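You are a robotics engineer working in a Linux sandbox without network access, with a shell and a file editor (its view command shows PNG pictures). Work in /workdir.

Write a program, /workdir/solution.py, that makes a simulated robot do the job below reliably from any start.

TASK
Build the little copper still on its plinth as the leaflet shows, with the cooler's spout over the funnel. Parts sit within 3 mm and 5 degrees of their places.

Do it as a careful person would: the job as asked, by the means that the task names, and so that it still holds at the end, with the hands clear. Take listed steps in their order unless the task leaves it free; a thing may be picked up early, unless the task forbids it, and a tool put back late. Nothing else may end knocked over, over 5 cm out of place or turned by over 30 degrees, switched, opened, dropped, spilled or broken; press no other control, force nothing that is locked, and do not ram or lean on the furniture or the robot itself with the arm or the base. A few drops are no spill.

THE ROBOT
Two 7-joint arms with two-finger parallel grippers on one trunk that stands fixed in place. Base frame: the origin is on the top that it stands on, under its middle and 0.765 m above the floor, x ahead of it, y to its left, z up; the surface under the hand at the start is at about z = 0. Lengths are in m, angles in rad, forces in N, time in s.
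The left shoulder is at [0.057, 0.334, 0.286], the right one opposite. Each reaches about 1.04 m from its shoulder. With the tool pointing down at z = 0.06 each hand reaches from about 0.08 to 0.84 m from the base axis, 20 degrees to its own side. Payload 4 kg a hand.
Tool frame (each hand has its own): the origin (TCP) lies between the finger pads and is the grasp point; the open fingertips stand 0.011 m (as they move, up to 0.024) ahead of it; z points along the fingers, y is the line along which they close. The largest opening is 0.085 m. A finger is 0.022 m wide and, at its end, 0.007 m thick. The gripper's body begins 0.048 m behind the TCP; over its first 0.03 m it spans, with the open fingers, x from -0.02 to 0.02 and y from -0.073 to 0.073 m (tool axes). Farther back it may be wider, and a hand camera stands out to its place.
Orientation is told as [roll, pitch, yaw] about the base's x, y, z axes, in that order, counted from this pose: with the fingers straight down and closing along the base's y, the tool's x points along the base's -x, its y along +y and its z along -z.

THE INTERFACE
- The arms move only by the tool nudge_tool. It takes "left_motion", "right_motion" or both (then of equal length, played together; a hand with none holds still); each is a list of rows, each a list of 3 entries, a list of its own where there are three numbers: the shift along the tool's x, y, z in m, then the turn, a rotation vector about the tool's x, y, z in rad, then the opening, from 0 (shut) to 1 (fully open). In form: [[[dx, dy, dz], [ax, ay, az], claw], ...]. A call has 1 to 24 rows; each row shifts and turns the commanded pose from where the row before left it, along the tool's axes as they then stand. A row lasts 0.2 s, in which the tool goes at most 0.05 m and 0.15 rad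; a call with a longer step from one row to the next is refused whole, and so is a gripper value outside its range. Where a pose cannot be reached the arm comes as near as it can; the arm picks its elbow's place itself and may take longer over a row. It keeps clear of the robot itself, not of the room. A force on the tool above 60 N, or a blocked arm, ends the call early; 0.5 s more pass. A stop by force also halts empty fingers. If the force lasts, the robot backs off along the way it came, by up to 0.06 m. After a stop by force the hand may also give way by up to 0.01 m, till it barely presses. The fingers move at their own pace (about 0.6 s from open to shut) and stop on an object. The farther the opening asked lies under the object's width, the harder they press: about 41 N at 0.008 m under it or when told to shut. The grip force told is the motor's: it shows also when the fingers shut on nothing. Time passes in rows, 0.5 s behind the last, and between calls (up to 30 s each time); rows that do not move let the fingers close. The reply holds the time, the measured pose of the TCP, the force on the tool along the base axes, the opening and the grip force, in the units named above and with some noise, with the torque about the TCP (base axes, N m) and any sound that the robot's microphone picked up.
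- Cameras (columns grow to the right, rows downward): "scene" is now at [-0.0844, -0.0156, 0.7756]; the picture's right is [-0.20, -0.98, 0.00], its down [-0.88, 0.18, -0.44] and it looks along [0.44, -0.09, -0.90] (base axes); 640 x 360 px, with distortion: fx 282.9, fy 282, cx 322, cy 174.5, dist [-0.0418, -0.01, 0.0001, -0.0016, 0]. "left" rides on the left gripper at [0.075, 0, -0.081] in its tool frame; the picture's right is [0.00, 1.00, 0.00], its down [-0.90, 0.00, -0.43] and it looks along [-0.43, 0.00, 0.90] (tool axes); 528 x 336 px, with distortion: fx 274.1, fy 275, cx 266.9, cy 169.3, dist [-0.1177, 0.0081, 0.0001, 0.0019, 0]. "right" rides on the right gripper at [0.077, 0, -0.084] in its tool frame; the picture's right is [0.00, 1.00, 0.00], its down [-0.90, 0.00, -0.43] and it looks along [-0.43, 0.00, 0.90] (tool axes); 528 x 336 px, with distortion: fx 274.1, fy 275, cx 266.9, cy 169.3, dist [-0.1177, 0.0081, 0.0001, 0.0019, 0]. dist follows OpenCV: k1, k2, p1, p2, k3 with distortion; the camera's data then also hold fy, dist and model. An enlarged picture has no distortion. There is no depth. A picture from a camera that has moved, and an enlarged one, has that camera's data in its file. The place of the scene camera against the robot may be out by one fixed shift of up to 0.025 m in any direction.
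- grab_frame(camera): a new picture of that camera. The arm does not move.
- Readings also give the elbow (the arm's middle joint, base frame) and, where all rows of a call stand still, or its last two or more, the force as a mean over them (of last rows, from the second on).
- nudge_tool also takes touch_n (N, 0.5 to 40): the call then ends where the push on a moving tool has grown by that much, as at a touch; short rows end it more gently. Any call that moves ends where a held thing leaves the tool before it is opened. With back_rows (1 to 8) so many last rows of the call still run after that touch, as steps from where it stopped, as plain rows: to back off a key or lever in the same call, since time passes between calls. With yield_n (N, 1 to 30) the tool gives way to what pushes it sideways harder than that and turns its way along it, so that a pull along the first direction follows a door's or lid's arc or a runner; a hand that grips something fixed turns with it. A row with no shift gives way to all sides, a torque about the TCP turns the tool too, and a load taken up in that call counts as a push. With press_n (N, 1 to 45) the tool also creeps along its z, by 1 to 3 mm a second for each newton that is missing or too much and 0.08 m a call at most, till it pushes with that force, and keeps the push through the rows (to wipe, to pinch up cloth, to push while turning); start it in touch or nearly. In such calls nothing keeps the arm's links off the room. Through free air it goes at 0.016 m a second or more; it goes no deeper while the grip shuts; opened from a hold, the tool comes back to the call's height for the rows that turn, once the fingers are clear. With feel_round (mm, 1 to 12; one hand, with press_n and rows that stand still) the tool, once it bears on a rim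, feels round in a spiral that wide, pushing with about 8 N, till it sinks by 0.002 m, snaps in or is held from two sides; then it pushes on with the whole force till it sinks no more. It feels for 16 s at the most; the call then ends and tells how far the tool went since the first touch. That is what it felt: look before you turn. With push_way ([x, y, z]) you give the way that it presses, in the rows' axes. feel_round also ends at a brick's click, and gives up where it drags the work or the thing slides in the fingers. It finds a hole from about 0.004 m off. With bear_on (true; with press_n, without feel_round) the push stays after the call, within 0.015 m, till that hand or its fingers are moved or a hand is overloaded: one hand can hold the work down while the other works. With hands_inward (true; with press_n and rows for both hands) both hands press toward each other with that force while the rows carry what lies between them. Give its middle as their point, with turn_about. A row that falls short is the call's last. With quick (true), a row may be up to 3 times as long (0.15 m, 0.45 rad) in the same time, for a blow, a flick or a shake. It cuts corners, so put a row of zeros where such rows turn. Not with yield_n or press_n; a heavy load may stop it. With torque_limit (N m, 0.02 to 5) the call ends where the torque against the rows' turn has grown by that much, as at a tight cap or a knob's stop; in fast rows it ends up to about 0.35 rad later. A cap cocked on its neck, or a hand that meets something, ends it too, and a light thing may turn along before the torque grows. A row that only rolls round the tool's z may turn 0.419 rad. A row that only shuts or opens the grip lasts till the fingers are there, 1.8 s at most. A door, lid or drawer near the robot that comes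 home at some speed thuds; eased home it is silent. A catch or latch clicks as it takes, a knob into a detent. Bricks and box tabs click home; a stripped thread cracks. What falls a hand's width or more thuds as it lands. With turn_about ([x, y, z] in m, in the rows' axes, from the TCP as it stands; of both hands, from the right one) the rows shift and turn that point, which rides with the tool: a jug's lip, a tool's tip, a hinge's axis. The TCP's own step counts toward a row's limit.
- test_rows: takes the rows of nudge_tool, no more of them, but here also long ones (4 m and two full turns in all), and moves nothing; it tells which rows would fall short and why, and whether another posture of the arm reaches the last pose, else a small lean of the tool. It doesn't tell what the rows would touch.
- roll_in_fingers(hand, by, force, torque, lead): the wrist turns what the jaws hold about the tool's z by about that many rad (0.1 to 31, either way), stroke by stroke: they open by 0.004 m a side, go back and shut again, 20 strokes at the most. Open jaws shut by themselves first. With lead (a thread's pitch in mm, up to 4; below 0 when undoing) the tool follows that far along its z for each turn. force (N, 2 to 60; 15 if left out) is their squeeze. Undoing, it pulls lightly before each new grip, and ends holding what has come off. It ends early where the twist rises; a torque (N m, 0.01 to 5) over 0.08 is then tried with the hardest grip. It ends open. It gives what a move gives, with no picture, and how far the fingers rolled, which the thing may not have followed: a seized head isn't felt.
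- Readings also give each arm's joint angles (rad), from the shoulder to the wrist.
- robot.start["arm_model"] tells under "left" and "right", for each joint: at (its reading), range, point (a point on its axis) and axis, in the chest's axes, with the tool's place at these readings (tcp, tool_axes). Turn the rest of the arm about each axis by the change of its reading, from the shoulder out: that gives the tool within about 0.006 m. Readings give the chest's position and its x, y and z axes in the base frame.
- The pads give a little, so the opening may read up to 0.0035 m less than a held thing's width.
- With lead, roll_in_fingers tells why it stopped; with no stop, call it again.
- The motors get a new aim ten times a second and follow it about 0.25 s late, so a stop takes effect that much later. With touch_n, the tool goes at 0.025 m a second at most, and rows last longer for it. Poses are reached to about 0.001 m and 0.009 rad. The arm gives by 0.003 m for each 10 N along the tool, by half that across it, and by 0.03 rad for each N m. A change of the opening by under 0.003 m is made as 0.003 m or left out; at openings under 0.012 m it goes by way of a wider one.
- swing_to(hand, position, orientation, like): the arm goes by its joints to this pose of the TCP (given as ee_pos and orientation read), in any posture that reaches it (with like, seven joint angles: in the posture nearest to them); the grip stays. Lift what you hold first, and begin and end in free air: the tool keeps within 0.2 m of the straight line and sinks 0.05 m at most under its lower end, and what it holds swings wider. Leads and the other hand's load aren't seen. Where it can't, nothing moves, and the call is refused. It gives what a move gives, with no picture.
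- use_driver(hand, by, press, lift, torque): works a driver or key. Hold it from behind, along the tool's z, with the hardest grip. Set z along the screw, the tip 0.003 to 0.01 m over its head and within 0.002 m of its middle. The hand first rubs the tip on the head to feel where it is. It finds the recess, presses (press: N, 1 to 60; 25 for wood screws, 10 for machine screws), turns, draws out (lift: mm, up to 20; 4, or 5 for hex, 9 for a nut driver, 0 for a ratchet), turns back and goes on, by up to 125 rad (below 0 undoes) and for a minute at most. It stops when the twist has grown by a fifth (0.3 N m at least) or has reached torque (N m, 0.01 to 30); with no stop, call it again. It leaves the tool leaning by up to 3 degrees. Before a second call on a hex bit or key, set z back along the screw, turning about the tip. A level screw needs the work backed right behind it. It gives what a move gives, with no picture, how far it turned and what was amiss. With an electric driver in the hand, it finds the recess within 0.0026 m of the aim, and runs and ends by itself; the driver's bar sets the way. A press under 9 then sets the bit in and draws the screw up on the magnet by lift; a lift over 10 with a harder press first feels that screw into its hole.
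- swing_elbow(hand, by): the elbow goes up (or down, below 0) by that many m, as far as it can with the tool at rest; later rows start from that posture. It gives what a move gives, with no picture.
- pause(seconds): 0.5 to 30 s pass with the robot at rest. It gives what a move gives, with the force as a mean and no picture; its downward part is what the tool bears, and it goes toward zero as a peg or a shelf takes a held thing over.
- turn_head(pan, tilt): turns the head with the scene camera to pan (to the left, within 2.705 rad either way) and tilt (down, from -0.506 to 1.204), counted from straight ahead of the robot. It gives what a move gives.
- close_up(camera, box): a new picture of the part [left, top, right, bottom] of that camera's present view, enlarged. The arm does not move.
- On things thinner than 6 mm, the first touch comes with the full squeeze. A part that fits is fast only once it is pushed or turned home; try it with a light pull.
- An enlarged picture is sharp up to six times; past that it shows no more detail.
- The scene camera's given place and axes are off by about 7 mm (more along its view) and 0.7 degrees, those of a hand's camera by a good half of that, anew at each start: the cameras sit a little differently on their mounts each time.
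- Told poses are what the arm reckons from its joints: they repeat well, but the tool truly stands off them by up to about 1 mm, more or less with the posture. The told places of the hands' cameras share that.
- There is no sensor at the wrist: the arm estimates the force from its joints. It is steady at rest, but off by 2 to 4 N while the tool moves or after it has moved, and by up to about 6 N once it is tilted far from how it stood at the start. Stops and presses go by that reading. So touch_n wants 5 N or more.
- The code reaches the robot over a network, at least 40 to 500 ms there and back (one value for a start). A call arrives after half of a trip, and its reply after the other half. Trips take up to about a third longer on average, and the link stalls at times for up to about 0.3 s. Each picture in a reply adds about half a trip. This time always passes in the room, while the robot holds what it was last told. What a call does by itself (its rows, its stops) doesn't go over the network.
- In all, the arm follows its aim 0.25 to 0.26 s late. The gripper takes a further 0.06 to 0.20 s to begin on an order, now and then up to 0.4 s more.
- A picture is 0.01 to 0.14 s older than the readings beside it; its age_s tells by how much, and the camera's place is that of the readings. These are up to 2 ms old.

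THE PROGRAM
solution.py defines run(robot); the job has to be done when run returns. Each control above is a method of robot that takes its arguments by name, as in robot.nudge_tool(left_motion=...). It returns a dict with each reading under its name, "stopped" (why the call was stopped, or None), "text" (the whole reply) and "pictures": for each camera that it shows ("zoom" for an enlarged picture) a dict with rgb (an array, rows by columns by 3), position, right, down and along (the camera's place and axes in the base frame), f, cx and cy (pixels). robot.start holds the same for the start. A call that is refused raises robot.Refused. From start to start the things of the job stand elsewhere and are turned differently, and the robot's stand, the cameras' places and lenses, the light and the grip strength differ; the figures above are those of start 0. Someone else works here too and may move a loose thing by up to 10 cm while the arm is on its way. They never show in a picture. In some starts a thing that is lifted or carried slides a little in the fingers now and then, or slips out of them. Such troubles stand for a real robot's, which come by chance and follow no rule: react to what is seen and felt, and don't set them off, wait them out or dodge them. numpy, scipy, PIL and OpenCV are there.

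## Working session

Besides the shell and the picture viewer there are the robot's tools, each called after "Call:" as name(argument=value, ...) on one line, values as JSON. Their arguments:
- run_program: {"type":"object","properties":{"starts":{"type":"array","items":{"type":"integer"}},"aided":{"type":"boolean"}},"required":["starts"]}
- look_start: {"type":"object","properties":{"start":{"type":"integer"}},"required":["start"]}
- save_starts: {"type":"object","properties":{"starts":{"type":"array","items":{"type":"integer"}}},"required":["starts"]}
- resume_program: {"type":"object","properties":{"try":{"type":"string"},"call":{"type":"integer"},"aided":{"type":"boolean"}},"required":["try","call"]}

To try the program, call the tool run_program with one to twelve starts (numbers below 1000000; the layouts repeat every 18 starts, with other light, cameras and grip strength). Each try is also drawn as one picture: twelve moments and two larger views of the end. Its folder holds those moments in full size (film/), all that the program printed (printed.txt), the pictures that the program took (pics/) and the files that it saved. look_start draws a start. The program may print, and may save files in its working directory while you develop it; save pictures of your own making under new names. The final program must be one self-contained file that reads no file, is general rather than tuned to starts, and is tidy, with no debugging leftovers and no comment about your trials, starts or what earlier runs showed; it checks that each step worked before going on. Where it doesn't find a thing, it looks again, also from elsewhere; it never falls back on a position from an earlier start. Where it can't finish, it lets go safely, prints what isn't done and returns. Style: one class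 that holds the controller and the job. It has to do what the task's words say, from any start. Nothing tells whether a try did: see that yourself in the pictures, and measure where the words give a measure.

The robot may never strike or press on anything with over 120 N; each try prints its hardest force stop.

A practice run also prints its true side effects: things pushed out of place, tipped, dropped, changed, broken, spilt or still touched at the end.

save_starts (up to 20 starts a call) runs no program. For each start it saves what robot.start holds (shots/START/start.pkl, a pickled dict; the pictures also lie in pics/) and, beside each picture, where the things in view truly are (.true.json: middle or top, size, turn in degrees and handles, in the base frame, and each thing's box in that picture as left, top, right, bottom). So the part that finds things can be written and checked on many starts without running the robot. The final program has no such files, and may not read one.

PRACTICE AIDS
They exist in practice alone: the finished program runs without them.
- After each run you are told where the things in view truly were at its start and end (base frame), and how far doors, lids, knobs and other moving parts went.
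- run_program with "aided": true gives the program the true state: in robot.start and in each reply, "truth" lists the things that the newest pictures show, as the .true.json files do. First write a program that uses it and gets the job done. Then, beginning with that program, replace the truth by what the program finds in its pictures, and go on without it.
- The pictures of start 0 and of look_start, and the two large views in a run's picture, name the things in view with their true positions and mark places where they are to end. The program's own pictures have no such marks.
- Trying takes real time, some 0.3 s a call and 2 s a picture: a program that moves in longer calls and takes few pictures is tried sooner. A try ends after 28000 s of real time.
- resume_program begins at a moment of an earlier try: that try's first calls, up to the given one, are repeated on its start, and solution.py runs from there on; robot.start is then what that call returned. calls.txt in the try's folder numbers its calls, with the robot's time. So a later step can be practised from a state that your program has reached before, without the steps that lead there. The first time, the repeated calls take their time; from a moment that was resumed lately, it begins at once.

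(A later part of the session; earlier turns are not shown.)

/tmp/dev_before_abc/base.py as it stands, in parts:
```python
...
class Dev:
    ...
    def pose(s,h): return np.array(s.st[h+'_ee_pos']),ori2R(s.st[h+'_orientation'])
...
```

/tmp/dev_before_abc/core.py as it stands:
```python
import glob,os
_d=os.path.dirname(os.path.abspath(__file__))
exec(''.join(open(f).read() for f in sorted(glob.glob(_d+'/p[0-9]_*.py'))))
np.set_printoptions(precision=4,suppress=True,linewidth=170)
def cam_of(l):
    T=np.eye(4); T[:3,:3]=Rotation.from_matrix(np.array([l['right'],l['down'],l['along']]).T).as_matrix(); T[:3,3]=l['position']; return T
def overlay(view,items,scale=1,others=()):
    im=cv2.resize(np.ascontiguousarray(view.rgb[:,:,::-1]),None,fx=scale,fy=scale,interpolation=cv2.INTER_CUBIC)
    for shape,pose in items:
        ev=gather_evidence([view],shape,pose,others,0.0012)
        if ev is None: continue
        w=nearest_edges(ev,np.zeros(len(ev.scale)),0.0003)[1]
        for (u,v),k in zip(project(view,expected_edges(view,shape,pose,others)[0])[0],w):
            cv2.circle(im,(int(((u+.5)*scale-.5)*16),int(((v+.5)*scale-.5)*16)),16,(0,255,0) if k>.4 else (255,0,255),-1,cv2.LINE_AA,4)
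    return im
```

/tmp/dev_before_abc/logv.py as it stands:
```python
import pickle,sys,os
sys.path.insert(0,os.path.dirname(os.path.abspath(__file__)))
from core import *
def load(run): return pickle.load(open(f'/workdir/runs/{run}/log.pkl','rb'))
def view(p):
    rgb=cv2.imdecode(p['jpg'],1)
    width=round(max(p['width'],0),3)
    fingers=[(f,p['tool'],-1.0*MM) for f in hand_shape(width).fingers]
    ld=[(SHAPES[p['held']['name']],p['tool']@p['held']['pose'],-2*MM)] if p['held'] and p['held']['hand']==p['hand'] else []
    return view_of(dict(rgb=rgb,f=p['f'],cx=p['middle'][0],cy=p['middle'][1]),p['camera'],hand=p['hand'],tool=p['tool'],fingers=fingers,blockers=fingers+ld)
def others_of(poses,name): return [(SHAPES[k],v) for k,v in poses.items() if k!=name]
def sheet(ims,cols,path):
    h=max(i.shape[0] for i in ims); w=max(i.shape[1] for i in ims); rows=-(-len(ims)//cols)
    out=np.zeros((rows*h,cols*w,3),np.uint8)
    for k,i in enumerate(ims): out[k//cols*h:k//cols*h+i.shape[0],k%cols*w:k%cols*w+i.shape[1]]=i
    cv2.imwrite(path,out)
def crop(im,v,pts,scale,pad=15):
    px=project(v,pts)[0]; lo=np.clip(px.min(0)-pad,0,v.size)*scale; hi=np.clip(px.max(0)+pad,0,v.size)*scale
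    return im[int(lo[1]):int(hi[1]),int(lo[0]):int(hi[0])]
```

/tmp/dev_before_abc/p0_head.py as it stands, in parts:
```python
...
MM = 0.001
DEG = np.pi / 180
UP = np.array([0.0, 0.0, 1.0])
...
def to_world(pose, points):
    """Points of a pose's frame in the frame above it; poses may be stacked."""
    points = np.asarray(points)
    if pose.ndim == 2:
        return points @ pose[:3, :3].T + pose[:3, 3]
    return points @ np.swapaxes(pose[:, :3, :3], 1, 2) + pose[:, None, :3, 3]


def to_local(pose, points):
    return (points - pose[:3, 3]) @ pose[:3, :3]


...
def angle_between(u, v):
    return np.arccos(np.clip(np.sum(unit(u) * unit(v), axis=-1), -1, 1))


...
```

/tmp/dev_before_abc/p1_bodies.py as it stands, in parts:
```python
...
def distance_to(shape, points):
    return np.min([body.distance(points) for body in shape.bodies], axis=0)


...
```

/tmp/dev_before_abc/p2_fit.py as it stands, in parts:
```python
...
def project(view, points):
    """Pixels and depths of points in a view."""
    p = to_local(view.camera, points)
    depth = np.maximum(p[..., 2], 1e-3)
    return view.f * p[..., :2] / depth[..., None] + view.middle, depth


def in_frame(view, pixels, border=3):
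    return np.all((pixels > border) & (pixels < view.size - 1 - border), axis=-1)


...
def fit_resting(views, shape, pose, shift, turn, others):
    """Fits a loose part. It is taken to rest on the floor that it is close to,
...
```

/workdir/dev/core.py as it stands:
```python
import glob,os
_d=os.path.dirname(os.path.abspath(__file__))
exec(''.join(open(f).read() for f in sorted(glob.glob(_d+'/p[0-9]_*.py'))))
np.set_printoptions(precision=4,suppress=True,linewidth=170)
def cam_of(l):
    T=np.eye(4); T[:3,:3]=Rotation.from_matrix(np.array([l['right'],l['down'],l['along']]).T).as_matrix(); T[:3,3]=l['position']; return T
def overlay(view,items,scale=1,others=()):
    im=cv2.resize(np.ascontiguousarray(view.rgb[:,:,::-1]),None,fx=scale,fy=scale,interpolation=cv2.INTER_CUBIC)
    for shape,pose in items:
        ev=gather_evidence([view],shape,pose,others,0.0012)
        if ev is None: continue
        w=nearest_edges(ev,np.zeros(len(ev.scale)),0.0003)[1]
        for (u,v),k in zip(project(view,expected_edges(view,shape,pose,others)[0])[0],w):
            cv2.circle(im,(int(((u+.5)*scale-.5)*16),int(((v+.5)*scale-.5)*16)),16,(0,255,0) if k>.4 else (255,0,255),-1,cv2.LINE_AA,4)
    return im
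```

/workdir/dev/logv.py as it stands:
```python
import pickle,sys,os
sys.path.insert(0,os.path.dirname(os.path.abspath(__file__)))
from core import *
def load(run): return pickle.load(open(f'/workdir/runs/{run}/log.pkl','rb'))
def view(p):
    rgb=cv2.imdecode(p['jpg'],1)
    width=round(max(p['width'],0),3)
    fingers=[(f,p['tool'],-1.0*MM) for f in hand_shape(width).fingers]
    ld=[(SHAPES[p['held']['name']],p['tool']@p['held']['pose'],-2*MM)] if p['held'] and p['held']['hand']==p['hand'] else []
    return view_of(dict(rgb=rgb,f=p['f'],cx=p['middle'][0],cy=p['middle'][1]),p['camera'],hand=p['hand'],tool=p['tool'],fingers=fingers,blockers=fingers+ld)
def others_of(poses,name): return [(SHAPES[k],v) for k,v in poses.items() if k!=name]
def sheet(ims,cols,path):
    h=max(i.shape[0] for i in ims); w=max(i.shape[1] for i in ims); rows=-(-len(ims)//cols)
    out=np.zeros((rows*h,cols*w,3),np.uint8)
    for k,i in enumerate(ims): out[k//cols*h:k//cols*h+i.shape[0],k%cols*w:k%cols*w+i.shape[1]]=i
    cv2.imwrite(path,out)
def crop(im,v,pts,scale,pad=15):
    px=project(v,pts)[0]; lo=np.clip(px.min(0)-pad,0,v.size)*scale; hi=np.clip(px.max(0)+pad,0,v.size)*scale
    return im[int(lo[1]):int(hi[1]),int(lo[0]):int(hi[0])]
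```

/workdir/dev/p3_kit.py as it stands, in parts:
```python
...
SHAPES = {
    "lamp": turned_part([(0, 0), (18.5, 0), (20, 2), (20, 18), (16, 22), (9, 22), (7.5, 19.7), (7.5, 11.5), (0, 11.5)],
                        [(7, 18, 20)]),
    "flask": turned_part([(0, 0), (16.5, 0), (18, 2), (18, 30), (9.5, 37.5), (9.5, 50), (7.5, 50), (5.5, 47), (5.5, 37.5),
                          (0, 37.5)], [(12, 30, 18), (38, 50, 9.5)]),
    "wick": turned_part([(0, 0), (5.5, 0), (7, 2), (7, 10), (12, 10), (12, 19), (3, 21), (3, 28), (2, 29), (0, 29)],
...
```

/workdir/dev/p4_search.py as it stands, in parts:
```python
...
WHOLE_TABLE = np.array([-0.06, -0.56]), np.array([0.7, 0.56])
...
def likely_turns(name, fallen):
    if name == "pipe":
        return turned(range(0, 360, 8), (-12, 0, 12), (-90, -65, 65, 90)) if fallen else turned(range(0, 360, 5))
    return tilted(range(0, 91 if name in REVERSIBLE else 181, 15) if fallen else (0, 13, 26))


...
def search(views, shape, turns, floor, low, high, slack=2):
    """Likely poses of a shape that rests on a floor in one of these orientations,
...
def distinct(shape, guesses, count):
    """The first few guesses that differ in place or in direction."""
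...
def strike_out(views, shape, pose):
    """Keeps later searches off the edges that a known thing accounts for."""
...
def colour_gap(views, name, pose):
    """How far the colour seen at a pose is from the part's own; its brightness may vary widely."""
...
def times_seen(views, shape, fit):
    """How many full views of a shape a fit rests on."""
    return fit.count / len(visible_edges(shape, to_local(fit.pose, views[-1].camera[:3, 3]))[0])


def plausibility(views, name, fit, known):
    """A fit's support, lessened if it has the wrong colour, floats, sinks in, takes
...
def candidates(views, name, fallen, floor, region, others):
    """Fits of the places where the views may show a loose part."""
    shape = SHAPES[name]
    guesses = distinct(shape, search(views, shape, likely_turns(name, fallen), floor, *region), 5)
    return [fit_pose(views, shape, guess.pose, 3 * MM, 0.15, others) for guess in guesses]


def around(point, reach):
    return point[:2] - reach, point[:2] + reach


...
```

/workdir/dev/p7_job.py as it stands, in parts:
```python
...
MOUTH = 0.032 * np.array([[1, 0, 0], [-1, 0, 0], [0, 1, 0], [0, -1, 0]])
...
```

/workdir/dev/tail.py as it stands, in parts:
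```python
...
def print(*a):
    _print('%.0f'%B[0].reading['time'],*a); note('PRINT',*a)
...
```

```bash
cd /workdir; grep -h STUDY runs/022_*/log.txt | cut -c1-120; cat /tmp/seg.sh; /tmp/seg.sh 022_start3 495 560 '' 230 | head -50
```

```text
 193.3 c61  STUDY coil True pl 0.53 [ 254.07 -258.97    7.29]
 725.5 c343  STUDY stove True pl 0.53 [212.36 354.51   8.01]
1430.7 c724  STUDY head True pl 0.54 [ 427.26 -108.97   37.7 ]
1532.8 c763  STUDY head True pl 0.53 [ 427.29 -108.81   37.61]
1640.6 c804  STUDY head True pl 0.59 [ 427.42 -108.93   37.71]
2004.8 c931  STUDY pipe False pl 0.17 [ 442.09 -288.36    5.43]
2129.1 c974  STUDY pipe True pl 0.52 [ 414.72 -280.86    8.01]
2237.5 c1018  STUDY pipe False pl -0.18 [ 346.58 -319.55    3.19]
 180.0 c61  STUDY coil True pl 0.45 [ 271.5  -272.05    7.3 ]
 204.9 c68  STUDY pipe True pl 0.46 [ 414.64 -279.13    8.  ]
 223.7 c74  STUDY flask True pl 0.59 [ 171.7  -170.63    8.  ]
1515.3 c744  STUDY coil True pl 0.47 [ 270.78 -272.2     7.3 ]
1936.8 c947  STUDY pipe True pl 0.51 [ 411.47 -278.85    9.27]
 177.6 c60  STUDY stove True pl 0.57 [197.34 369.19   7.97]
1895.7 c855  STUDY pipe True pl 0.40 [ 462.93 -187.47    7.53]
1980.0 c893  STUDY pipe True pl 0.36 [596.88 353.22  12.8 ]
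1476.1 c804  STUDY thermometer True pl 0.71 [174.89 230.73  31.08]
1571.2 c843  STUDY thermometer True pl 0.69 [174.93 230.82  31.04]
1667.7 c884  STUDY thermometer True pl 0.70 [175.08 230.7   31.11]
1826.0 c956  STUDY thermometer True pl 0.51 [ 540.42 -394.64   24.39]
1899.8 c992  STUDY thermometer False pl 0.28 [427.07 233.62  14.07]
2035.1 c1039  STUDY thermometer False pl 0.29 [202.41 230.83  28.56]
2145.6 c1068  STUDY thermometer False pl 0.29 [200.41 231.75  29.11]
2264.2 c1100  STUDY thermometer False pl 0.28 [199.83 231.78  28.73]
2401.5 c1149  STUDY thermometer False pl 0.17 [ 483.45 -139.21   21.18]
2516.9 c1179  STUDY thermometer False pl 0.30 [ 449.43 -208.44   41.4 ]
2635.4 c1211  STUDY thermometer False pl 0.29 [200.43 231.56  29.27]
 170.6 c57  STUDY stove True pl 0.56 [180.85 245.34   8.28]
 971.6 c474  STUDY coil True pl 0.52 [ 241.32 -434.25    7.29]
#!/bin/sh
# seg.sh run t0 t1 pattern
awk -v a=$2 -v b=$3 '$1>=a && $1<=b' /workdir/runs/$1/log.txt | grep -E "PLAN|PRINT|INJECT|IDENT|LOWER|SHORT|$4" | sed -E 's/stopped in row [0-9]+ \([a-z ]*\): the force on the tool changed by as much as ?w? ?/touch /; s/ real [0-9]+//; s/  +/ /g' | cut -c1-${5:-175}
 495.5 c257 move l 20 ok z 104.8 err [-0.84 0.26 0.49] [ 1.55 4.01 -0.7 ] F [-0.8 0. 2.2] w 40.4/0 q [-0.2, 0.4, -0.2, 2.3, 0.2, 0.9, 0.5]
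 496.9 c258 move l 2 ok z 105.1 err [-0.14 -0.1 0.49] [ 1.23 1.45 -0.88] F [-1. -0.7 3.1] w 74.4/0 q [-0.2, 0.4, -0.2, 2.3, 0.2, 0.9, 0.5]
 496.9 c259 look l #74 f 212
 496.9 c259 unmoved seal 0.90/199, thermometer 0.56/113
 496.9 c260 look l #75 f 581
 496.9 c260 loose stove sup 0.82 n 369 [ 0.28 0.25 -0.23] [ 0.76 0.17 -0.06] tilt 13.2 truth d [-0.81 -0.06 -0.52] tilt 13 yaw -142.0
 498.2 c261 move l 1 ok z 95.9 err [-0.36 -0.83 0.96] [-2.76 0.73 1.34] F [-2.5 -0.8 3.1] w 74.4/0 q [-0.2, 0.5, -0.2, 2.3, 0.2, 0.9, 0.4]
 499.2 c262 move l 1 touch ok z 86.2 err [0.34 0.65 0.1 ] [-3.36 -0.08 1.34] F [-1. -0.4 1.3] w 74.4/0 q [-0.2, 0.5, -0.2, 2.3, 0.2, 0.8, 0.4]
 499.2 c263 look l #76 f 579
 499.2 c263 loose stove sup 0.87 n 367 [ 0.43 -0.5 -0. ] [-0.11 -0.02 0. ] tilt 13.3 truth d [-0.38 -0.56 -0.52] tilt 13 yaw -142.0
 502.0 c265 move l 2 touch ok z 49.6 err [-0.86 -0.58 -0.43] [-0.33 1.82 -0.67] F [-0.9 -0.8 1.4] w 74.4/0 q [-0.1, 0.6, -0.1, 2.4, 0.2, 0.6, 0.4]
 503.4 c266 move l 1 touch ok z 41.4 err [0.2 0.72 0.35] [-2.11 -0.6 1.33] F [-1.7 -0.5 1.1] w 74.4/0 q [-0.1, 0.6, -0.1, 2.4, 0.2, 0.6, 0.4]
 504.8 c267 move l 2 ok z 41.4 err [0.18 0.29 0.14] [-1.48 -0.42 0.93] F [-1. -0.1 3. ] w 58.0/28 q [-0.1, 0.6, -0.1, 2.4, 0.2, 0.6, 0.4]
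 506.2 c268 move l 1 ok z 56.5 err [-0. -0.58 -0.55] [-0.63 -1.69 0.55] F [-2.3 -0.1 -1.2] w 58.0/28 q [-0.2, 0.6, -0.2, 2.4, 0.2, 0.7, 0.4]
 506.2 c269 INJECT stove z 56
 508.2 c269 move l 1 SHORT None z 56.5 err [ 0.1 -0.38 -45.55] [-0.63 -1.69 0.55] F [-2.4 1.4 0.1] w 58.0/28 q [-0.2, 0.6, -0.2, 2.4, 0.2, 0.7, 0.4]
 508.2 c269 PRINT the stove does not come free
 508.2 c270 look l #77 f 470
 508.2 c270 held stove sup 0.80 n 313 [ 6.58 -0.23 12.57] [ 0.39 -0.41 -0.85] truth d [ 0.34 -0.64 0.93] tilt 12 yaw -140.0
 510.2 c271 move l 5 ok z 91.0 err [0.05 0.12 0.6 ] [ 7.88 -0.45 -1.82] F [-0.8 -1.8 -0.7] w 58.0/27 q [-0.2, 0.4, -0.2, 2.4, 0.2, 0.8, 0.5]
 510.2 c272 look l #78 f 488
 510.2 c272 held stove sup 0.85 n 346 [ 0.04 0.01 -0.01] [ 0.01 0.06 -0. ] truth d [-0.44 -0.95 0.02] tilt 13 yaw -141.0
 511.4 c273 move l 1 ok z 80.3 err [-0.33 0.2 -0.1 ] [-1.35 -2.09 0.6 ] F [-2.2 -0.7 0.4] w 58.0/27 q [-0.2, 0.5, -0.2, 2.4, 0.2, 0.7, 0.5]
 512.4 c274 move l 1 touch ok z 71.3 err [ 0.37 0.6 -0.1 ] [-1.35 -2.09 0.6 ] F [-0.5 -1.2 1.5] w 58.0/28 q [-0.2, 0.5, -0.2, 2.4, 0.2, 0.7, 0.4]
 513.8 c275 move l 1 touch ok z 63.3 err [ 0.47 -0.6 -0.1 ] [-1.95 -2.89 0.6 ] F [-0.7 0.3 1.9] w 58.0/28 q [-0.2, 0.5, -0.2, 2.4, 0.2, 0.7, 0.4]
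 514.8 c276 move l 1 touch ok z 57.5 err [ 0.27 -0.5 0.1 ] [-1.35 -2.09 0.6 ] F [-1.4 0.6 -0.2] w 58.0/28 q [-0.2, 0.6, -0.2, 2.4, 0.2, 0.7, 0.4]
 516.3 c277 move l 1 touch SHORT touch z 55.8 err [ 0.17 -0.6 6.4 ] [-2.82 -0.97 1.35] F [-1.2 -0.9 1. ] w 57.6/28 q [-0.2, 0.6, -0.2, 2.4, 0.2, 0.7, 0.4]
 516.3 c277 LOWER stove above 0.4 lateral [ 0.17 -0.6 ] F [-1.2 -0.9 1. ] truth d [-0.19 -0.23 -0.12] tilt 14 yaw -141.0
 517.5 c278 move l 2 ok z 55.6 err [ 0.04 -0.36 -0.29] [2.87 0.48 1.69] F [-1.6 0.1 1.5] w 66.4/0 q [-0.2, 0.6, -0.2, 2.4, 0.2, 0.7, 0.4]
 518.7 c279 move l 1 ok z 74.0 err [-0.47 0.45 0.28] [ 3.48 -0.79 -0.58] F [-3.3 -0.3 1.4] w 66.4/0 q [-0.2, 0.5, -0.2, 2.4, 0.2, 0.7, 0.4]
 520.0 c280 move l 1 ok z 119.2 err [0.63 0.02 0.49] [ 3.48 -0.79 -0.58] F [-1. -0.2 1. ] w 66.4/0 q [-0.2, 0.4, -0.2, 2.2, 0.1, 1.0, 0.5]
 523.6 c281 move l 15 ok z 359.5 err [ 0.6 0. -0.5] [-0.73 2.73 0.01] F [-1.2 -0.8 -0.2] w 66.4/0 q [-0.9, 0.1, 0.2, 1.6, -0.0, 1.5, 1.6]
 526.8 c282 move l 13 ok z 294.3 err [-0.1 0.53 -0.7 ] [ 5.1 1.73 -1.24] F [-1. -1.3 1. ] w 66.4/0 q [-0.7, -0.3, -0.3, 2.1, -0.1, 1.3, 0.4]
 528.0 c283 move l 2 ok z 294.3 err [ 0.06 0.31 -0.28] [ 1.57 1.32 -0.86] F [-0.9 -1.3 0.9] w 85.2/0 q [-0.7, -0.3, -0.3, 2.1, -0.1, 1.3, 0.4]
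 528.0 c284 look l #79 f 370
 532.0 c285 move l 16 ok z 295.7 err [ 0.35 -0.15 0.7 ] [-5.93 3.85 -0.25] F [-2.6 -2. 1.8] w 85.2/0 q [-0.3, -0.2, -0.3, 2.0, -0.1, 1.3, 1.4]
 532.0 c286 look l #80 f 370
 535.6 c287 move l 14 ok z 295.2 err [ 0.15 -0.21 0.2 ] [-0.81 4.4 2.22] F [-1.8 -1.1 0.3] w 85.2/0 q [-0.3, 0.1, -0.2, 1.7, 0.0, 1.3, 2.5]
 535.6 c288 look l #81 f 370
 537.9 c289 move l 8 ok z 292.7 err [-0.08 0.11 -0.44] [ 0.86 -1.38 -3.51] F [-0.8 0.6 0.2] w 85.2/0 q [-0.3, -0.1, -0.2, 2.0, -0.1, 1.4, 2.7]
 537.9 c290 look l #82 f 370
 541.3 c291 move l 13 ok z 275.7 err [-0.34 0.07 0.1 ] [-2. 0.1 0.36] F [-1.5 -0.1 -0.6] w 85.2/0 q [0.2, 0.3, -0.7, 1.7, 0.2, 1.2, 2.2]
 541.3 c292 look l #83 f 370
 549.3 c294 move l 33 ok z 294.6 err [ 0.15 0.35 -0.4 ] [ 3.35 -1.33 1.16] F [-1.5 -1.1 -0.1] w 85.2/0 q [0.2, 0.1, -0.0, 1.7, 0.0, 1.3, -0.5]
 549.3 c295 look l #84 f 370
 552.5 c296 move l 12 ok z 271.4 err [ 0.12 0.72 -0.49] [ 0.83 -1.56 -0.69] F [ 0.5 -1.1 1.1] w 85.2/0 q [0.9, 0.0, -0.0, 2.0, 0.2, 1.2, -2.1]
 552.5 c297 look l #85 f 370
 557.9 c298 move l 21 ok z 360.4 err [-0.2 -0.1 0.4] [ 1.73 -1. -3.99] F [-1.5 -0.5 0. ] w 85.2/0 q [-0.9, 0.1, 0.2, 1.6, -0.0, 1.5, 1.6]
```

```bash
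cd /workdir; /tmp/seg.sh 022_start1 1280 2250 'PLAN|IDENT|STUDY|PRINT|INJECT|loose (head|pipe)|LOWER' 230; echo;  /tmp/seg.sh 022_start3 1330 2700 'PLAN|IDENT|STUDY|PRINT|INJECT|loose (ther)|LOWER' 230
```

```text
1280.8 c668 loose head sup 0.68 n 256 [ 0.07 -0.12 0. ] [-0. -0. -0.] tilt 0.0 truth d [ 1.08 -0.99 -0.5 ] tilt 0 yaw 85.0
1287.9 c676 INJECT head z 200
1291.1 c676 PRINT the head slipped out of the fingers
1361.3 c710 loose pipe sup 0.55 n 1797 [-0.02 -0.02 -0. ] [-0. 0. -0.01] tilt 0.0 truth d [ 1.19 -1.44 -0.98] tilt 0 yaw -91.0
1377.6 c716 IDENT 1 -> {}
1377.6 c716 IDENT 1 -> {'head': ([0.428, -0.109, 0.037], 0.5)}
1430.7 c724 loose head sup 0.59 n 1174 [-0.14 -0.63 0.28] [-0.75 -0.09 -0.3 ] tilt 119.7 truth d [ 1.33 -1.37 0.08] tilt 120 yaw -174.0
1430.7 c724 loose head sup 0.59 n 1174 [0.15 0.11 0.69] [ 0.47 -0.07 -0.17] tilt 119.7 truth d [ 1.34 -1.37 0.08] tilt 120 yaw -174.0
1430.7 c724 STUDY head True pl 0.54 [ 427.26 -108.97 37.7 ]
1430.7 c724 PRINT no grip can take the head
1499.9 c756 loose head sup 0.52 n 2063 [ 0.28 0.53 -0.22] [ 0.47 -0.07 -0.07] tilt 119.2 truth d [ 1.62 -0.84 -0.14] tilt 120 yaw -174.0
1499.9 c756 loose pipe sup 0.54 n 1727 [-0.01 -0. 0. ] [-0. 0. -0.05] tilt 0.0 truth d [ 1.18 -1.44 -0.98] tilt 0 yaw -91.0
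1499.9 c756 IDENT 0 -> {}
1532.8 c763 loose head sup 0.58 n 1174 [-0.3 -0.35 0.16] [-0.38 0.12 0.16] tilt 119.6 truth d [ 1.31 -1.19 0.02] tilt 120 yaw -174.0
1532.8 c763 loose head sup 0.58 n 1174 [0.1 0.16 0.63] [ 0.43 -0.04 -0.08] tilt 119.6 truth d [ 1.31 -1.18 0.03] tilt 120 yaw -174.0
1532.8 c763 STUDY head True pl 0.53 [ 427.29 -108.81 37.61]
1532.8 c763 PRINT no grip can take the head
1606.8 c797 loose head sup 0.53 n 2156 [ 0.13 0.02 -0.08] [-0.02 -0.13 -0.18] tilt 119.6 truth d [ 1.44 -1.16 -0.05] tilt 120 yaw -174.0
1606.8 c797 loose pipe sup 0.49 n 1474 [ 0.1 -0.07 -0. ] [ 0.01 -0. 0.03] tilt 0.0 truth d [ 1.28 -1.51 -0.99] tilt 0 yaw -91.0
1606.8 c797 IDENT 0 -> {}
1640.6 c804 loose head sup 0.63 n 1178 [ 0.06 -0.19 0.09] [-0.17 0.08 0.08] tilt 119.8 truth d [ 1.5 -1.35 0.04] tilt 120 yaw -174.0
1640.6 c804 loose head sup 0.63 n 1170 [0.07 0.06 0.44] [ 0.26 -0.03 -0.09] tilt 119.8 truth d [ 1.5 -1.35 0.05] tilt 120 yaw -174.0
1640.6 c804 STUDY head True pl 0.59 [ 427.42 -108.93 37.71]
1640.6 c804 PRINT no grip can take the head
1711.0 c836 loose head sup 0.50 n 2156 [-0.13 0.71 -0.28] [0.95 0.05 0.27] tilt 118.8 truth d [ 1.37 -0.64 -0.22] tilt 120 yaw -174.0
1711.0 c836 loose pipe sup 0.55 n 1791 [-0.11 0.15 0. ] [-0.01 0. 0.04] tilt 0.0 truth d [ 1.18 -1.37 -0.98] tilt 0 yaw -91.0
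1711.0 c836 IDENT 0 -> {}
1711.0 c836 PLAN pipe left cost 4.8 w 11 open 27 lean 53>45 goal [550.65 266.32 8.46]
1760.6 c842 loose pipe sup 0.56 n 176 [-2.39 0.72 1.24] [1.03 0.31 0.99] tilt 1.1 truth d [-1.21 -0.65 0.26] tilt 0 yaw -91.0
1763.0 c845 loose pipe sup 0.57 n 177 [-0.82 0.12 -0.1 ] [-0.11 0.28 0.71] tilt 1.1 truth d [-2.03 -0.53 0.16] tilt 0 yaw -91.0
1770.8 c851 INJECT pipe z 69
1772.8 c851 PRINT the pipe slipped out of the fingers
1848.0 c885 loose head sup 0.53 n 2060 [ 0.01 -0.17 0.02] [-0.26 -0.15 -0.24] tilt 119.1 truth d [ 1.38 -0.81 -0.2 ] tilt 120 yaw -174.0
1848.0 c885 IDENT 1 -> {'pipe': ([0.411, -0.287, 0.015], 0.56)}
1848.0 c885 PLAN pipe right cost 0.3 w 11 open 27 lean 17>6 goal [ 415.23 -280.19 7.99]
1886.4 c890 loose pipe sup 0.67 n 293 [1.82 2.26 4.52] [ 0.66 -1.47 -0.18] tilt 12.6 truth d [2.68 1.35 3.11] tilt 14 yaw -84.0
1886.4 c890 PLAN pipe right cost 0.3 w 11 open 27 lean 15>6 goal [ 415.23 -280.19 7.99]
1905.5 c893 loose pipe sup 0.65 n 297 [-0.35 -1.27 -0.83] [-0.85 0.21 0.23] tilt 13.1 truth d [2.34 0.08 2.28] tilt 14 yaw -84.0
1908.9 c896 loose pipe sup 0.69 n 274 [-0.3 -0.4 -0.73] [-0.45 -0.35 -0.12] tilt 12.9 truth d [ 2.04 -0.31 1.55] tilt 14 yaw -84.0
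1925.7 c910 move r 1 touch SHORT touch z 101.0 err [0.2 0.64 8.67] [-3.26 -2.68 2.89] F [0.3 1.8 0.1] w 12.0/35 q [0.1, 0.5, -0.3, 2.0, 0.4, 0.7, 1.0]
1925.7 c910 LOWER pipe above 2.7 lateral [0.2 0.64] F [0.3 1.8 0.1] truth d [0.61 0.3 1.73] tilt 3 yaw -91.0
1929.3 c914 loose pipe sup 0.53 n 298 [-0.35 -1.05 -2.71] [ 0.21 0.16 -0.61] tilt 0.0 truth d [ 1.26 -0.74 -0.98] tilt 0 yaw -92.0
1929.3 c914 PLAN pipe left cost 4.8 w 11 open 27 lean 53>45 goal [550.65 266.32 8.46]
1963.8 c920 loose pipe sup 0.47 n 180 [2.16 0.31 0. ] [ 0. -0. -0.64] tilt 0.0 truth d [ 3.42 -0.43 -0.98] tilt 0 yaw -92.0
1963.8 c921 IDENT 1 -> {'pipe': ([0.444, -0.286, 0.005], 0.33)}
2004.8 c931 loose pipe sup 0.16 n 1167 [-5.33 1.13 0. ] [-4.11 -4.23 -3.11] tilt 7.9 truth d [23.42 -4.94 -3.96] tilt 0 yaw -92.0
2004.8 c931 loose pipe sup 0.17 n 1152 [-3.18 0.81 2.6 ] [ 1.31 -1.39 2.33] tilt 8.5 truth d [20.24 -4.13 -1.35] tilt 0 yaw -92.0
2004.8 c931 STUDY pipe False pl 0.17 [ 442.09 -288.36 5.43]
2004.8 c931 PRINT the pipe is not where it was
2080.4 c967 loose head sup 0.55 n 2152 [ 0.07 -0.13 0.16] [-0.55 0.07 0.09] tilt 119.7 truth d [ 1.45 -0.94 -0.05] tilt 120 yaw -174.0
2080.4 c967 IDENT 1 -> {'pipe': ([0.415, -0.281, 0.008], 0.35)}
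2129.1 c974 loose pipe sup 0.52 n 1148 [-0.41 -0.1 0. ] [-0.02 -0.01 -0.03] tilt 0.0 truth d [ 0.72 -0.84 -0.98] tilt 0 yaw -92.0
2129.1 c974 loose pipe sup 0.52 n 1148 [0. 0. 0.] [-0. 0. 0.] tilt 0.0 truth d [ 0.72 -0.83 -0.98] tilt 0 yaw -92.0
2129.1 c974 STUDY pipe True pl 0.52 [ 414.72 -280.86 8.01]
2129.1 c974 PLAN pipe left cost 5.5 w 11 open 27 lean 88>15 goal [550.65 350.35 8.46]
2162.6 c982 loose pipe sup 0.42 n 302 [ 2.67 -2.46 -0.01] [ 0.03 0.01 -0.4 ] tilt 0.0 truth d [ 3.39 -3.3 -0.99] tilt 0 yaw -92.0
2165.9 c985 loose pipe sup 0.48 n 301 [-0.07 -1. 0. ] [0.01 0. 0.15] tilt 0.0 truth d [ 3.32 -4.3 -0.98] tilt 0 yaw -92.0
2181.9 c999 LOWER pipe above -0.6 lateral [ 0.01 -0.52] F [-2.3 5.7 5.9] truth d [ 1.41 1.21 -1.49] tilt 1 yaw -91.0
2186.2 c1003 loose pipe sup 0.39 n 288 [-2.39 -2.68 1.01] [-2.94 -1.24 -4.57] tilt 3.5 truth d [ 2.02 -2.47 -1.47] tilt 17 yaw -98.0
2186.2 c1003 PLAN pipe left cost 4.7 w 11 open 27 lean 56>45 goal [550.65 266.32 8.46]
2202.5 c1008 loose pipe sup 0.47 n 188 [-0.89 2.85 -0.84] [ 2.41 -1.76 1.04] tilt 3.3 truth d [ 1.12 0.38 -2.31] tilt 17 yaw -98.0
2202.5 c1009 IDENT 1 -> {'pipe': ([0.362, -0.298, 0.008], 0.36)}
2237.5 c1018 loose pipe sup 0.13 n 1126 [ 0.82 -1.8 0.25] [ 2.15 -3.13 0.08] tilt 6.7 truth d [-42.88 -13.7 -2.55] tilt 17 yaw -98.0
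2237.5 c1018 loose pipe sup 0.13 n 1015 [-1.55 -2. -1.88] [ 1.27 3.54 -6.16] tilt 70.1 truth d [-28.04 -47.12 -33.88] tilt 17 yaw -98.0
2237.5 c1018 STUDY pipe False pl -0.18 [ 346.58 -319.55 3.19]
2237.5 c1018 PRINT the pipe is not where it was
2245.7 c1020 PRINT Not built in: head, pipe, thermometer

1331.7 c748 loose thermometer sup 0.95 n 92 [0.11 0.07 0. ] [-0. 0. 0.] tilt 0.0 truth d [ 0.38 -0.08 -0.5 ] tilt 0 yaw -57.0
1338.7 c756 INJECT thermometer z 140
1341.5 c756 PRINT the thermometer slipped out of the fingers
1430.8 c797 IDENT 1 -> {}
1430.8 c797 IDENT 1 -> {'thermometer': ([0.174, 0.231, 0.032], 0.58)}
1476.1 c804 loose thermometer sup 0.72 n 525 [ 1.29 0.03 -0.45] [ 0.17 -2.15 0. ] tilt 179.5 truth d [ 0.83 -0.3 -0.37] tilt 180 yaw 70.0
1476.1 c804 loose thermometer sup 0.71 n 526 [-0.01 0. -0.05] [ 0.01 -0.11 0. ] tilt 179.6 truth d [ 0.82 -0.3 -0.42] tilt 180 yaw 70.0
1476.1 c804 STUDY thermometer True pl 0.71 [174.89 230.73 31.08]
1476.1 c804 PRINT no grip can take the thermometer
1546.7 c837 loose thermometer sup 0.56 n 712 [-1.33 -0.14 0.28] [ 0.69 1.31 -0. ] tilt 178.3 truth d [-0.5 -0.43 -0.14] tilt 180 yaw 70.0
1546.7 c837 IDENT 0 -> {}
1571.2 c843 loose thermometer sup 0.67 n 525 [ 1.41 0.21 -0.31] [-0.68 -1.37 0.01] tilt 179.7 truth d [ 0.9 -0.22 -0.45] tilt 180 yaw 70.0
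1571.2 c843 loose thermometer sup 0.69 n 525 [ 0.01 -0. 0.33] [ 0.01 0.08 -0. ] tilt 179.7 truth d [ 0.9 -0.22 -0.46] tilt 180 yaw 70.0
1571.2 c843 STUDY thermometer True pl 0.69 [174.93 230.82 31.04]
1571.2 c843 PRINT no grip can take the thermometer
1645.0 c878 loose thermometer sup 0.58 n 713 [-1.41 -0.1 0.34] [ 0.96 1.55 -0.01] tilt 178.1 truth d [-0.51 -0.32 -0.12] tilt 180 yaw 70.0
1645.0 c878 IDENT 0 -> {}
1667.7 c884 loose thermometer sup 0.70 n 527 [ 1.47 0.02 -0.25] [-0.75 -1.05 0.01] tilt 179.3 truth d [ 0.95 -0.3 -0.37] tilt 180 yaw 70.0
1667.7 c884 loose thermometer sup 0.70 n 526 [ 0.01 -0.02 0.29] [ 0.06 0.1 -0. ] tilt 179.4 truth d [ 0.95 -0.3 -0.39] tilt 180 yaw 70.0
1667.7 c884 STUDY thermometer True pl 0.70 [175.08 230.7 31.11]
1667.7 c884 PRINT no grip can take the thermometer
1746.0 c919 loose thermometer sup 0.57 n 711 [-1.51 -0.28 0.28] [0.05 1.24 0. ] tilt 178.1 truth d [-0.55 -0.58 -0.11] tilt 180 yaw 70.0
1746.0 c919 IDENT 0 -> {}
1746.0 c919 PLAN thermometer right cost 13.3 w 26 open 42 lean 13>75 goal [ 538.89 -412.88 17.41]
1768.8 c925 loose thermometer sup 0.81 n 172 [ 1.71 0.28 -0.29] [-0.32 -1.75 0.01] tilt 179.7 truth d [ 1.15 -0.3 -0.4 ] tilt 180 yaw 70.0
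1772.0 c928 loose thermometer sup 0.82 n 164 [-0.31 -0.26 -0.07] [ 0.19 -0.25 0. ] tilt 179.8 truth d [ 0.84 -0.56 -0.47] tilt 180 yaw 70.0
1797.2 c943 move r 1 touch SHORT touch z 23.4 err [ 0.2 -0.1 5.25] [-1.14 -2.51 -1.1 ] F [ 4.9 -5. -0.7] w 25.6/28 q [-1.1, 1.6, -1.2, 1.2, 0.3, 1.3, 1.9]
1797.2 c943 LOWER thermometer above -0.8 lateral [ 0.2 -0.1] F [ 4.9 -5. -0.7] truth d [-0.88 -0.75 -0.75] tilt 102 yaw -9.0
1801.0 c947 loose thermometer sup 0.09 n 168 [-1.24 4.87 0.5 ] [1.75 0.08 0.43] tilt 100.3 truth d [-1.12 17.12 5.75] tilt 52 yaw 22.0
1801.0 c948 IDENT 1 -> {'thermometer': ([0.549, -0.381, 0.006], 0.35)}
1826.0 c956 loose thermometer sup 0.08 n 340 [ 0.03 0.08 -4.29] [-0.19 -0.19 0.23] tilt 47.5 truth d [10.46 41.96 0.26] tilt 52 yaw 22.0
1826.0 c956 loose thermometer sup 0.51 n 494 [-0.01 0.09 0.47] [ 0.58 -0.05 0.07] tilt 128.2 truth d [ 1.5 10.32 8.28] tilt 52 yaw 22.0
1826.0 c956 STUDY thermometer True pl 0.51 [ 540.42 -394.64 24.39]
1826.0 c956 PLAN thermometer right cost 5.8 w 26 open 42 lean 9>84 goal [542.65 251.04 17.41]
1832.7 c960 loose thermometer sup 0.58 n 138 [-0.05 -0.21 -0.04] [-3.33 0.39 -0.55] tilt 124.9 truth d [ 1.44 10.11 8.23] tilt 52 yaw 22.0
1836.2 c963 loose thermometer sup 0.50 n 139 [-0.05 -0.18 -0.01] [-0.03 0.19 -0.26] tilt 124.9 truth d [1.4 9.93 8.23] tilt 52 yaw 22.0
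1861.5 c978 move r 1 touch SHORT touch z 33.2 err [0.07 0.46 7.08] [-0.69 -0.1 -1.68] F [ 2.2 -1.5 0.7] w 25.6/28 q [0.7, 1.2, -0.5, 0.8, 0.7, 0.9, -0.4]
1861.5 c978 LOWER thermometer above 1.1 lateral [0.07 0.46] F [ 2.2 -1.5 0.7] truth d [-9.32 -9.56 4.1 ] tilt 75 yaw 145.0
1865.1 c982 loose thermometer sup 0.35 n 110 [-2.07 -4.2 -1.59] [ 2.63 -2.63 0.22] tilt 98.3 truth d [ -9.39 -10.76 1.51] tilt 90 yaw 136.0
1865.1 c983 IDENT 1 -> {'thermometer': ([0.441, 0.205, 0.031], 0.35)}
1899.8 c992 loose thermometer sup 0.13 n 434 [-2.1 -0.67 -0.14] [ 0.16 -2.43 0.4 ] tilt 118.3 truth d [-109.24 -61.76 11.91] tilt 90 yaw 136.0
1899.8 c992 loose thermometer sup 0.28 n 384 [-0.75 0.5 3.76] [ 0.02 -0.03 -0.11] tilt 78.1 truth d [-120.43 -32.03 7.2 ] tilt 90 yaw 136.0
1899.8 c992 STUDY thermometer False pl 0.28 [427.07 233.62 14.07]
1899.8 c992 PRINT the thermometer is not where it was
1985.3 c1032 IDENT 1 -> {}
1985.3 c1032 IDENT 1 -> {'thermometer': ([0.198, 0.231, 0.008], 0.42)}
2035.1 c1039 loose thermometer sup 0.19 n 275 [2.12 0.08 0. ] [ 1.54 -1. -0.14] tilt 7.6 truth d [-355.88 -34.61 6.66] tilt 90 yaw 136.0
2035.1 c1039 loose thermometer sup 0.29 n 539 [-0.38 0.58 3.26] [-0.65 -0.93 0.01] tilt 176.0 truth d [-356.85 -34.06 7.37] tilt 90 yaw 136.0
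2035.1 c1039 STUDY thermometer False pl 0.29 [202.41 230.83 28.56]
2098.7 c1061 IDENT 1 -> {'thermometer': ([0.199, 0.231, 0.032], 0.35)}
2145.6 c1068 loose thermometer sup 0.27 n 535 [ 0.34 1.11 -0.47] [-0.47 2.36 -0.07] tilt 177.6 truth d [-357.27 -33.71 6.96] tilt 90 yaw 136.0
2145.6 c1068 loose thermometer sup 0.29 n 535 [-0.65 -0.78 2.08] [-0.23 -0.06 -0. ] tilt 178.8 truth d [-358.21 -35.21 6.69] tilt 90 yaw 136.0
2145.6 c1068 STUDY thermometer False pl 0.29 [200.41 231.75 29.11]
2200.5 c1088 move r 21 SHORT None z 327.8 err [ 84.9 20.9 -32.2] [ 14.08 15.96 458.96] F [ 0.8 -1.4 -0.5] w 85.2/0 q [-3.1, -0.6, -1.5, 1.6, -0.6, 1.6, 2.5]
2212.3 c1092 IDENT 1 -> {'thermometer': ([0.199, 0.231, 0.032], 0.34)}
2264.2 c1100 loose thermometer sup 0.28 n 536 [ 0.23 1.13 -0.4 ] [-0.41 1.93 -0.03] tilt 177.2 truth d [-357.38 -33.68 7.03] tilt 90 yaw 136.0
2264.2 c1100 loose thermometer sup 0.28 n 535 [0.17 0.71 3.01] [ 0.26 -0.75 0.05] tilt 176.2 truth d [-357.4 -33.69 7.25] tilt 90 yaw 136.0
2264.2 c1100 STUDY thermometer False pl 0.28 [199.83 231.78 28.73]
2264.2 c1100 PRINT the thermometer is not found
2349.2 c1141 IDENT 1 -> {}
2349.2 c1141 IDENT 1 -> {'thermometer': ([0.479, -0.134, 0.022], 0.4)}
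2401.5 c1149 loose thermometer sup 0.52 n 55 [ 3.26 -2.57 -0.13] [-12.94 -1.04 -0.31] tilt 0.0 truth d [ -75.29 -404.67 20.5 ] tilt 90 yaw 136.0
2401.5 c1149 loose thermometer sup 0.56 n 59 [-0.1 -0.19 0.93] [ 0.16 -0.58 -0.03] tilt 4.6 truth d [ -75.23 -405.97 20.58] tilt 90 yaw 136.0
2401.5 c1149 STUDY thermometer False pl 0.17 [ 483.45 -139.21 21.18]
2462.5 c1171 IDENT 1 -> {'thermometer': ([0.486, -0.208, 0.022], 0.33)}
2516.9 c1179 loose thermometer sup 0.60 n 40 [-1.43 -0.12 0.06] [-0.19 -1.77 0.01] tilt 1.8 truth d [ -73.44 -474.47 20.56] tilt 90 yaw 136.0
2516.9 c1179 loose thermometer sup 0.34 n 364 [ 0.45 -1.65 1.29] [0.11 0.18 0.43] tilt 112.2 truth d [ -97.46 -476.17 25.38] tilt 90 yaw 136.0
2516.9 c1179 STUDY thermometer False pl 0.30 [ 449.43 -208.44 41.4 ]
2571.7 c1199 move r 21 SHORT None z 327.2 err [ 84.1 20.9 -32.8] [ 19.08 15.04 454. ] F [ 1.6 -0.3 -1.4] w 85.2/0 q [-3.1, -0.6, -1.5, 1.6, -0.6, 1.6, 2.5]
2583.5 c1203 IDENT 1 -> {'thermometer': ([0.2, 0.231, 0.032], 0.33)}
2635.4 c1211 loose thermometer sup 0.28 n 536 [-0.61 -0.47 -0.43] [-1.53 2.45 -0.13] tilt 178.0 truth d [-358.25 -35.34 6.92] tilt 90 yaw 136.0
2635.4 c1211 loose thermometer sup 0.29 n 536 [-0.65 -0.8 1.79] [-0.35 0.21 -0. ] tilt 179.3 truth d [-358.22 -35.3 6.56] tilt 90 yaw 136.0
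2635.4 c1211 STUDY thermometer False pl 0.29 [200.43 231.56 29.27]
2635.4 c1211 PRINT the thermometer is not found
2641.2 c1212 PRINT Not built in: thermometer
```

```bash
cd /workdir; export OMP_NUM_THREADS=1 OPENBLAS_NUM_THREADS=1; grep -E " c(919|920|1008) " runs/022_start1/log.txt | cut -c1-80; cat > /tmp/q1.py <<'EOF'
import sys,re; sys.path.insert(0,'/workdir/dev')
from logv import *
L=load('022_start1'); txt=open('/workdir/runs/022_start1/log.txt').read()
for c in (920,1008):
    k=int(re.search(r' c%d +look \w #(\d+)'%c,txt).group(1)); p=L['pics'][k]; v=view(p); S=SHAPES['pipe']; oth=others_of(p['poses'],'pipe')
    f=fit_resting([v],S,p['poses']['pipe'],2*MM,0.06,oth); pts=to_world(f.pose,S.skin)
    print(f.support,times_seen([v],S,f),colour_gap([v],'pipe',f.pose),min(distance_to(o,to_local(q,pts)).min() for o,q in oth)/MM,plausibility([v],'pipe',f,oth))
L=load('022_start3'); txt=open('/workdir/runs/022_start3/log.txt').read()
ks=[int(k) for t,k in re.findall(r'^ *([\d.]+) c\d+ +look \w #(\d+)',txt,re.M) if 1900<float(t)<2099 and not 1986<float(t)<2036]
S=SHAPES['thermometer']; c=np.array([0.558,0.266,0.013]); ims=[]
for k in ks:
    v=view(L['pics'][k])
    if in_frame(v,project(v,c)[0]): ims.append(crop(cv2.resize(v.rgb[:,:,::-1].copy(),None,fx=3,fy=3),v,c+MOUTH,3,10)); print(k,v.f,project(v,c))
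sheet(ims,5,'/tmp/a.png')
EOF
python /tmp/q1.py
```

```text
1963.8 c919   look l #296 f 212
1963.8 c919  unmoved head 0.65/116
1963.8 c920   look l #297 f 340
1963.8 c920  loose pipe sup 0.47 n 180 [2.16 0.31 0.  ] [ 0.   -0.   -0.64] tilt
2202.5 c1008   look l #326 f 343
2202.5 c1008  loose pipe sup 0.47 n 188 [-0.89  2.85 -0.84] [ 2.41 -1.76  1.04] 
0.4701661282393378 0.3938730853391685 0.5384488077559902 -2.250000135973096 0.22865969047611018
0.4701383921363284 0.4095860566448802 0.6102180300054723 -2.0000000949949026 0.2156372367790197
308 369.8 (array([140.7977, 251.5827]), np.float64(0.40684328754878074))
334 369.8 (array([151.4554,  71.1417]), np.float64(0.268513112623193))
335 369.8 (array([409.6262, 125.0656]), np.float64(0.2837012907205764))
```

View /tmp/a.png

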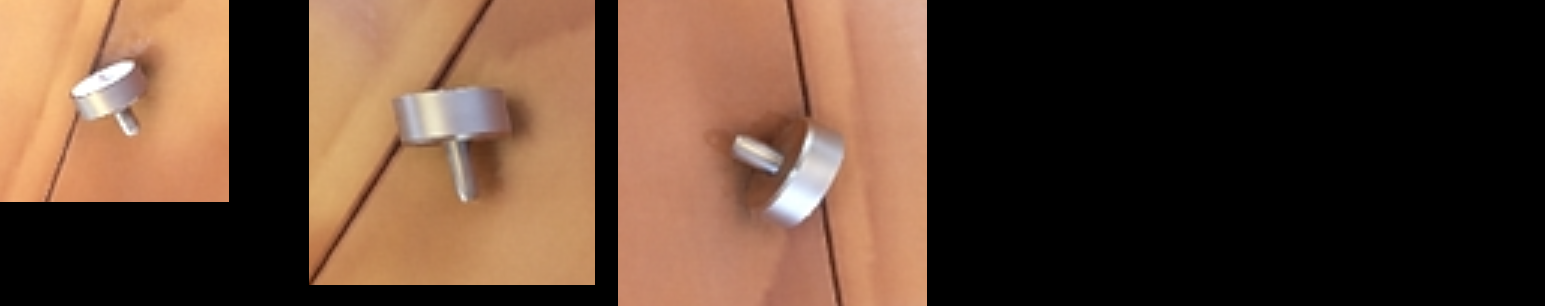

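```bash
cd /workdir; export OMP_NUM_THREADS=1 OPENBLAS_NUM_THREADS=1; cat > /tmp/q2.py <<'EOF'
import sys,re,time; sys.path.insert(0,'/workdir/dev')
from logv import *
L=load('022_start3'); txt=open('/workdir/runs/022_start3/log.txt').read()
ks=[int(k) for t,k in re.findall(r'^ *([\d.]+) c\d+ +look \w #(\d+)',txt,re.M) if 1900<float(t)<2099 and not 1968<float(t)<2036]
print(ks); name='thermometer'; S=SHAPES[name]; c=np.array([0.558,0.266,0.013])
views=[view(L['pics'][k]) for k in ks]; known={k:v for k,v in L['pics'][ks[-1]]['poses'].items() if k!=name}; oth=[(SHAPES[k],v) for k,v in known.items()]
for k,p in known.items():
    if 'tray' not in k: strike_out(views,SHAPES[k],p)
def show(f): print('  ',to_world(f.pose,S.centre),'%.0f'%(angle_between(f.pose[:3,2],UP)/DEG),'sup %.2f pl %.2f seen %.1f col %.2f'%(f.support,plausibility(views,name,f,oth),times_seen(views,S,f),colour_gap(views,name,f.pose)))
for region in (around(c,0.03),WHOLE_TABLE):
  for floor in (5*MM,0):
    g=search(views,S,likely_turns(name,True),floor,*region); print('floor',floor,[(np.round(to_world(x.pose,S.centre)[:2],2).tolist(),round(float(x.score),2)) for x in distinct(S,g,12)])
    for f in candidates(views,name,True,floor,region,oth): show(f)
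EOF
python /tmp/q2.py
```

```text
[306, 307, 308, 309, 310, 311, 312, 313, 314, 315, 316, 317, 318, 319, 326, 327, 328, 329, 330, 331, 332, 333, 334, 335]
floor 0.005 [([0.56, 0.27], 0.21), ([0.55, 0.26], 0.18), ([0.57, 0.26], 0.15), ([0.53, 0.26], 0.14), ([0.55, 0.27], 0.14), ([0.58, 0.25], 0.14), ([0.56, 0.26], 0.14)]
   [0.5576 0.2665 0.0132] 90 sup 0.42 pl 0.40 seen 3.4 col 0.25
   [0.5477 0.2568 0.0132] 90 sup 0.38 pl 0.36 seen 4.7 col 0.26
   [0.5736 0.2561 0.0166] 73 sup 0.25 pl 0.08 seen 3.0 col 0.42
   [0.5351 0.2574 0.0163] 73 sup 0.22 pl 0.07 seen 4.7 col 0.38
   [0.5515 0.267  0.013 ] 58 sup 0.25 pl 0.15 seen 3.9 col 0.33
floor 0 [([0.56, 0.27], 0.22), ([0.55, 0.26], 0.18), ([0.58, 0.25], 0.15), ([0.58, 0.26], 0.14), ([0.53, 0.25], 0.14), ([0.55, 0.26], 0.14), ([0.56, 0.26], 0.14), ([0.56, 0.26], 0.14), ([0.55, 0.27], 0.14), ([0.55, 0.27], 0.13)]
   [0.5577 0.2664 0.0128] 91 sup 0.43 pl 0.41 seen 3.4 col 0.24
   [0.5478 0.2568 0.013 ] 90 sup 0.38 pl 0.36 seen 4.7 col 0.26
   [0.5806 0.2525 0.0119] 102 sup 0.25 pl 0.09 seen 3.4 col 0.45
   [0.5765 0.2548 0.0109] 70 sup 0.29 pl 0.21 seen 3.2 col 0.40
   [0.5335 0.2558 0.0106] 73 sup 0.22 pl 0.14 seen 5.1 col 0.40
floor 0.005 [([0.2, 0.23], 0.32), ([0.41, -0.4], 0.26), ([0.41, -0.4], 0.25), ([0.41, -0.4], 0.24), ([0.42, -0.4], 0.24), ([0.42, -0.4], 0.24), ([0.42, -0.4], 0.24), ([0.19, -0.32], 0.23), ([-0.03, -0.15], 0.23), ([0.2, 0.24], 0.22), ([0.36, -0.54], 0.21), ([0.56, 0.27], 0.21)]
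   [0.1999 0.2315 0.0184] 176 sup 0.43 pl 0.41 seen 9.7 col 0.24
   [ 0.4111 -0.3973  0.0153] 33 sup 0.34 pl 0.19 seen 3.8 col 0.37
   [ 0.4143 -0.3964  0.017 ] 133 sup 0.40 pl -0.18 seen 3.7 col 0.37
   [ 0.4141 -0.4028  0.0099] 177 sup 0.39 pl -0.43 seen 3.1 col 0.51
   [ 0.4164 -0.4052  0.0113] 47 sup 0.44 pl 0.05 seen 3.7 col 0.42
floor 0 [([0.2, 0.23], 0.33), ([0.2, 0.24], 0.27), ([0.41, -0.4], 0.27), ([0.19, 0.23], 0.26), ([0.42, -0.4], 0.26), ([0.42, -0.4], 0.26), ([0.41, -0.4], 0.26), ([-0.03, -0.15], 0.25), ([0.42, -0.4], 0.25), ([0.19, -0.32], 0.23), ([0.42, -0.4], 0.23), ([0.56, 0.27], 0.22)]
   [0.198  0.2287 0.0091] 14 sup 0.47 pl -0.24 seen 7.9 col 0.19
   [0.1993 0.2341 0.0092] 35 sup 0.37 pl -0.25 seen 6.2 col 0.09
   [ 0.4135 -0.4025  0.0103] 8 sup 0.39 pl -0.26 seen 2.8 col 0.33
   [0.1992 0.2311 0.0161] 163 sup 0.40 pl 0.01 seen 8.3 col 0.28
   [ 0.4186 -0.3991  0.0072] 28 sup 0.44 pl -0.50 seen 2.7 col 0.48
```

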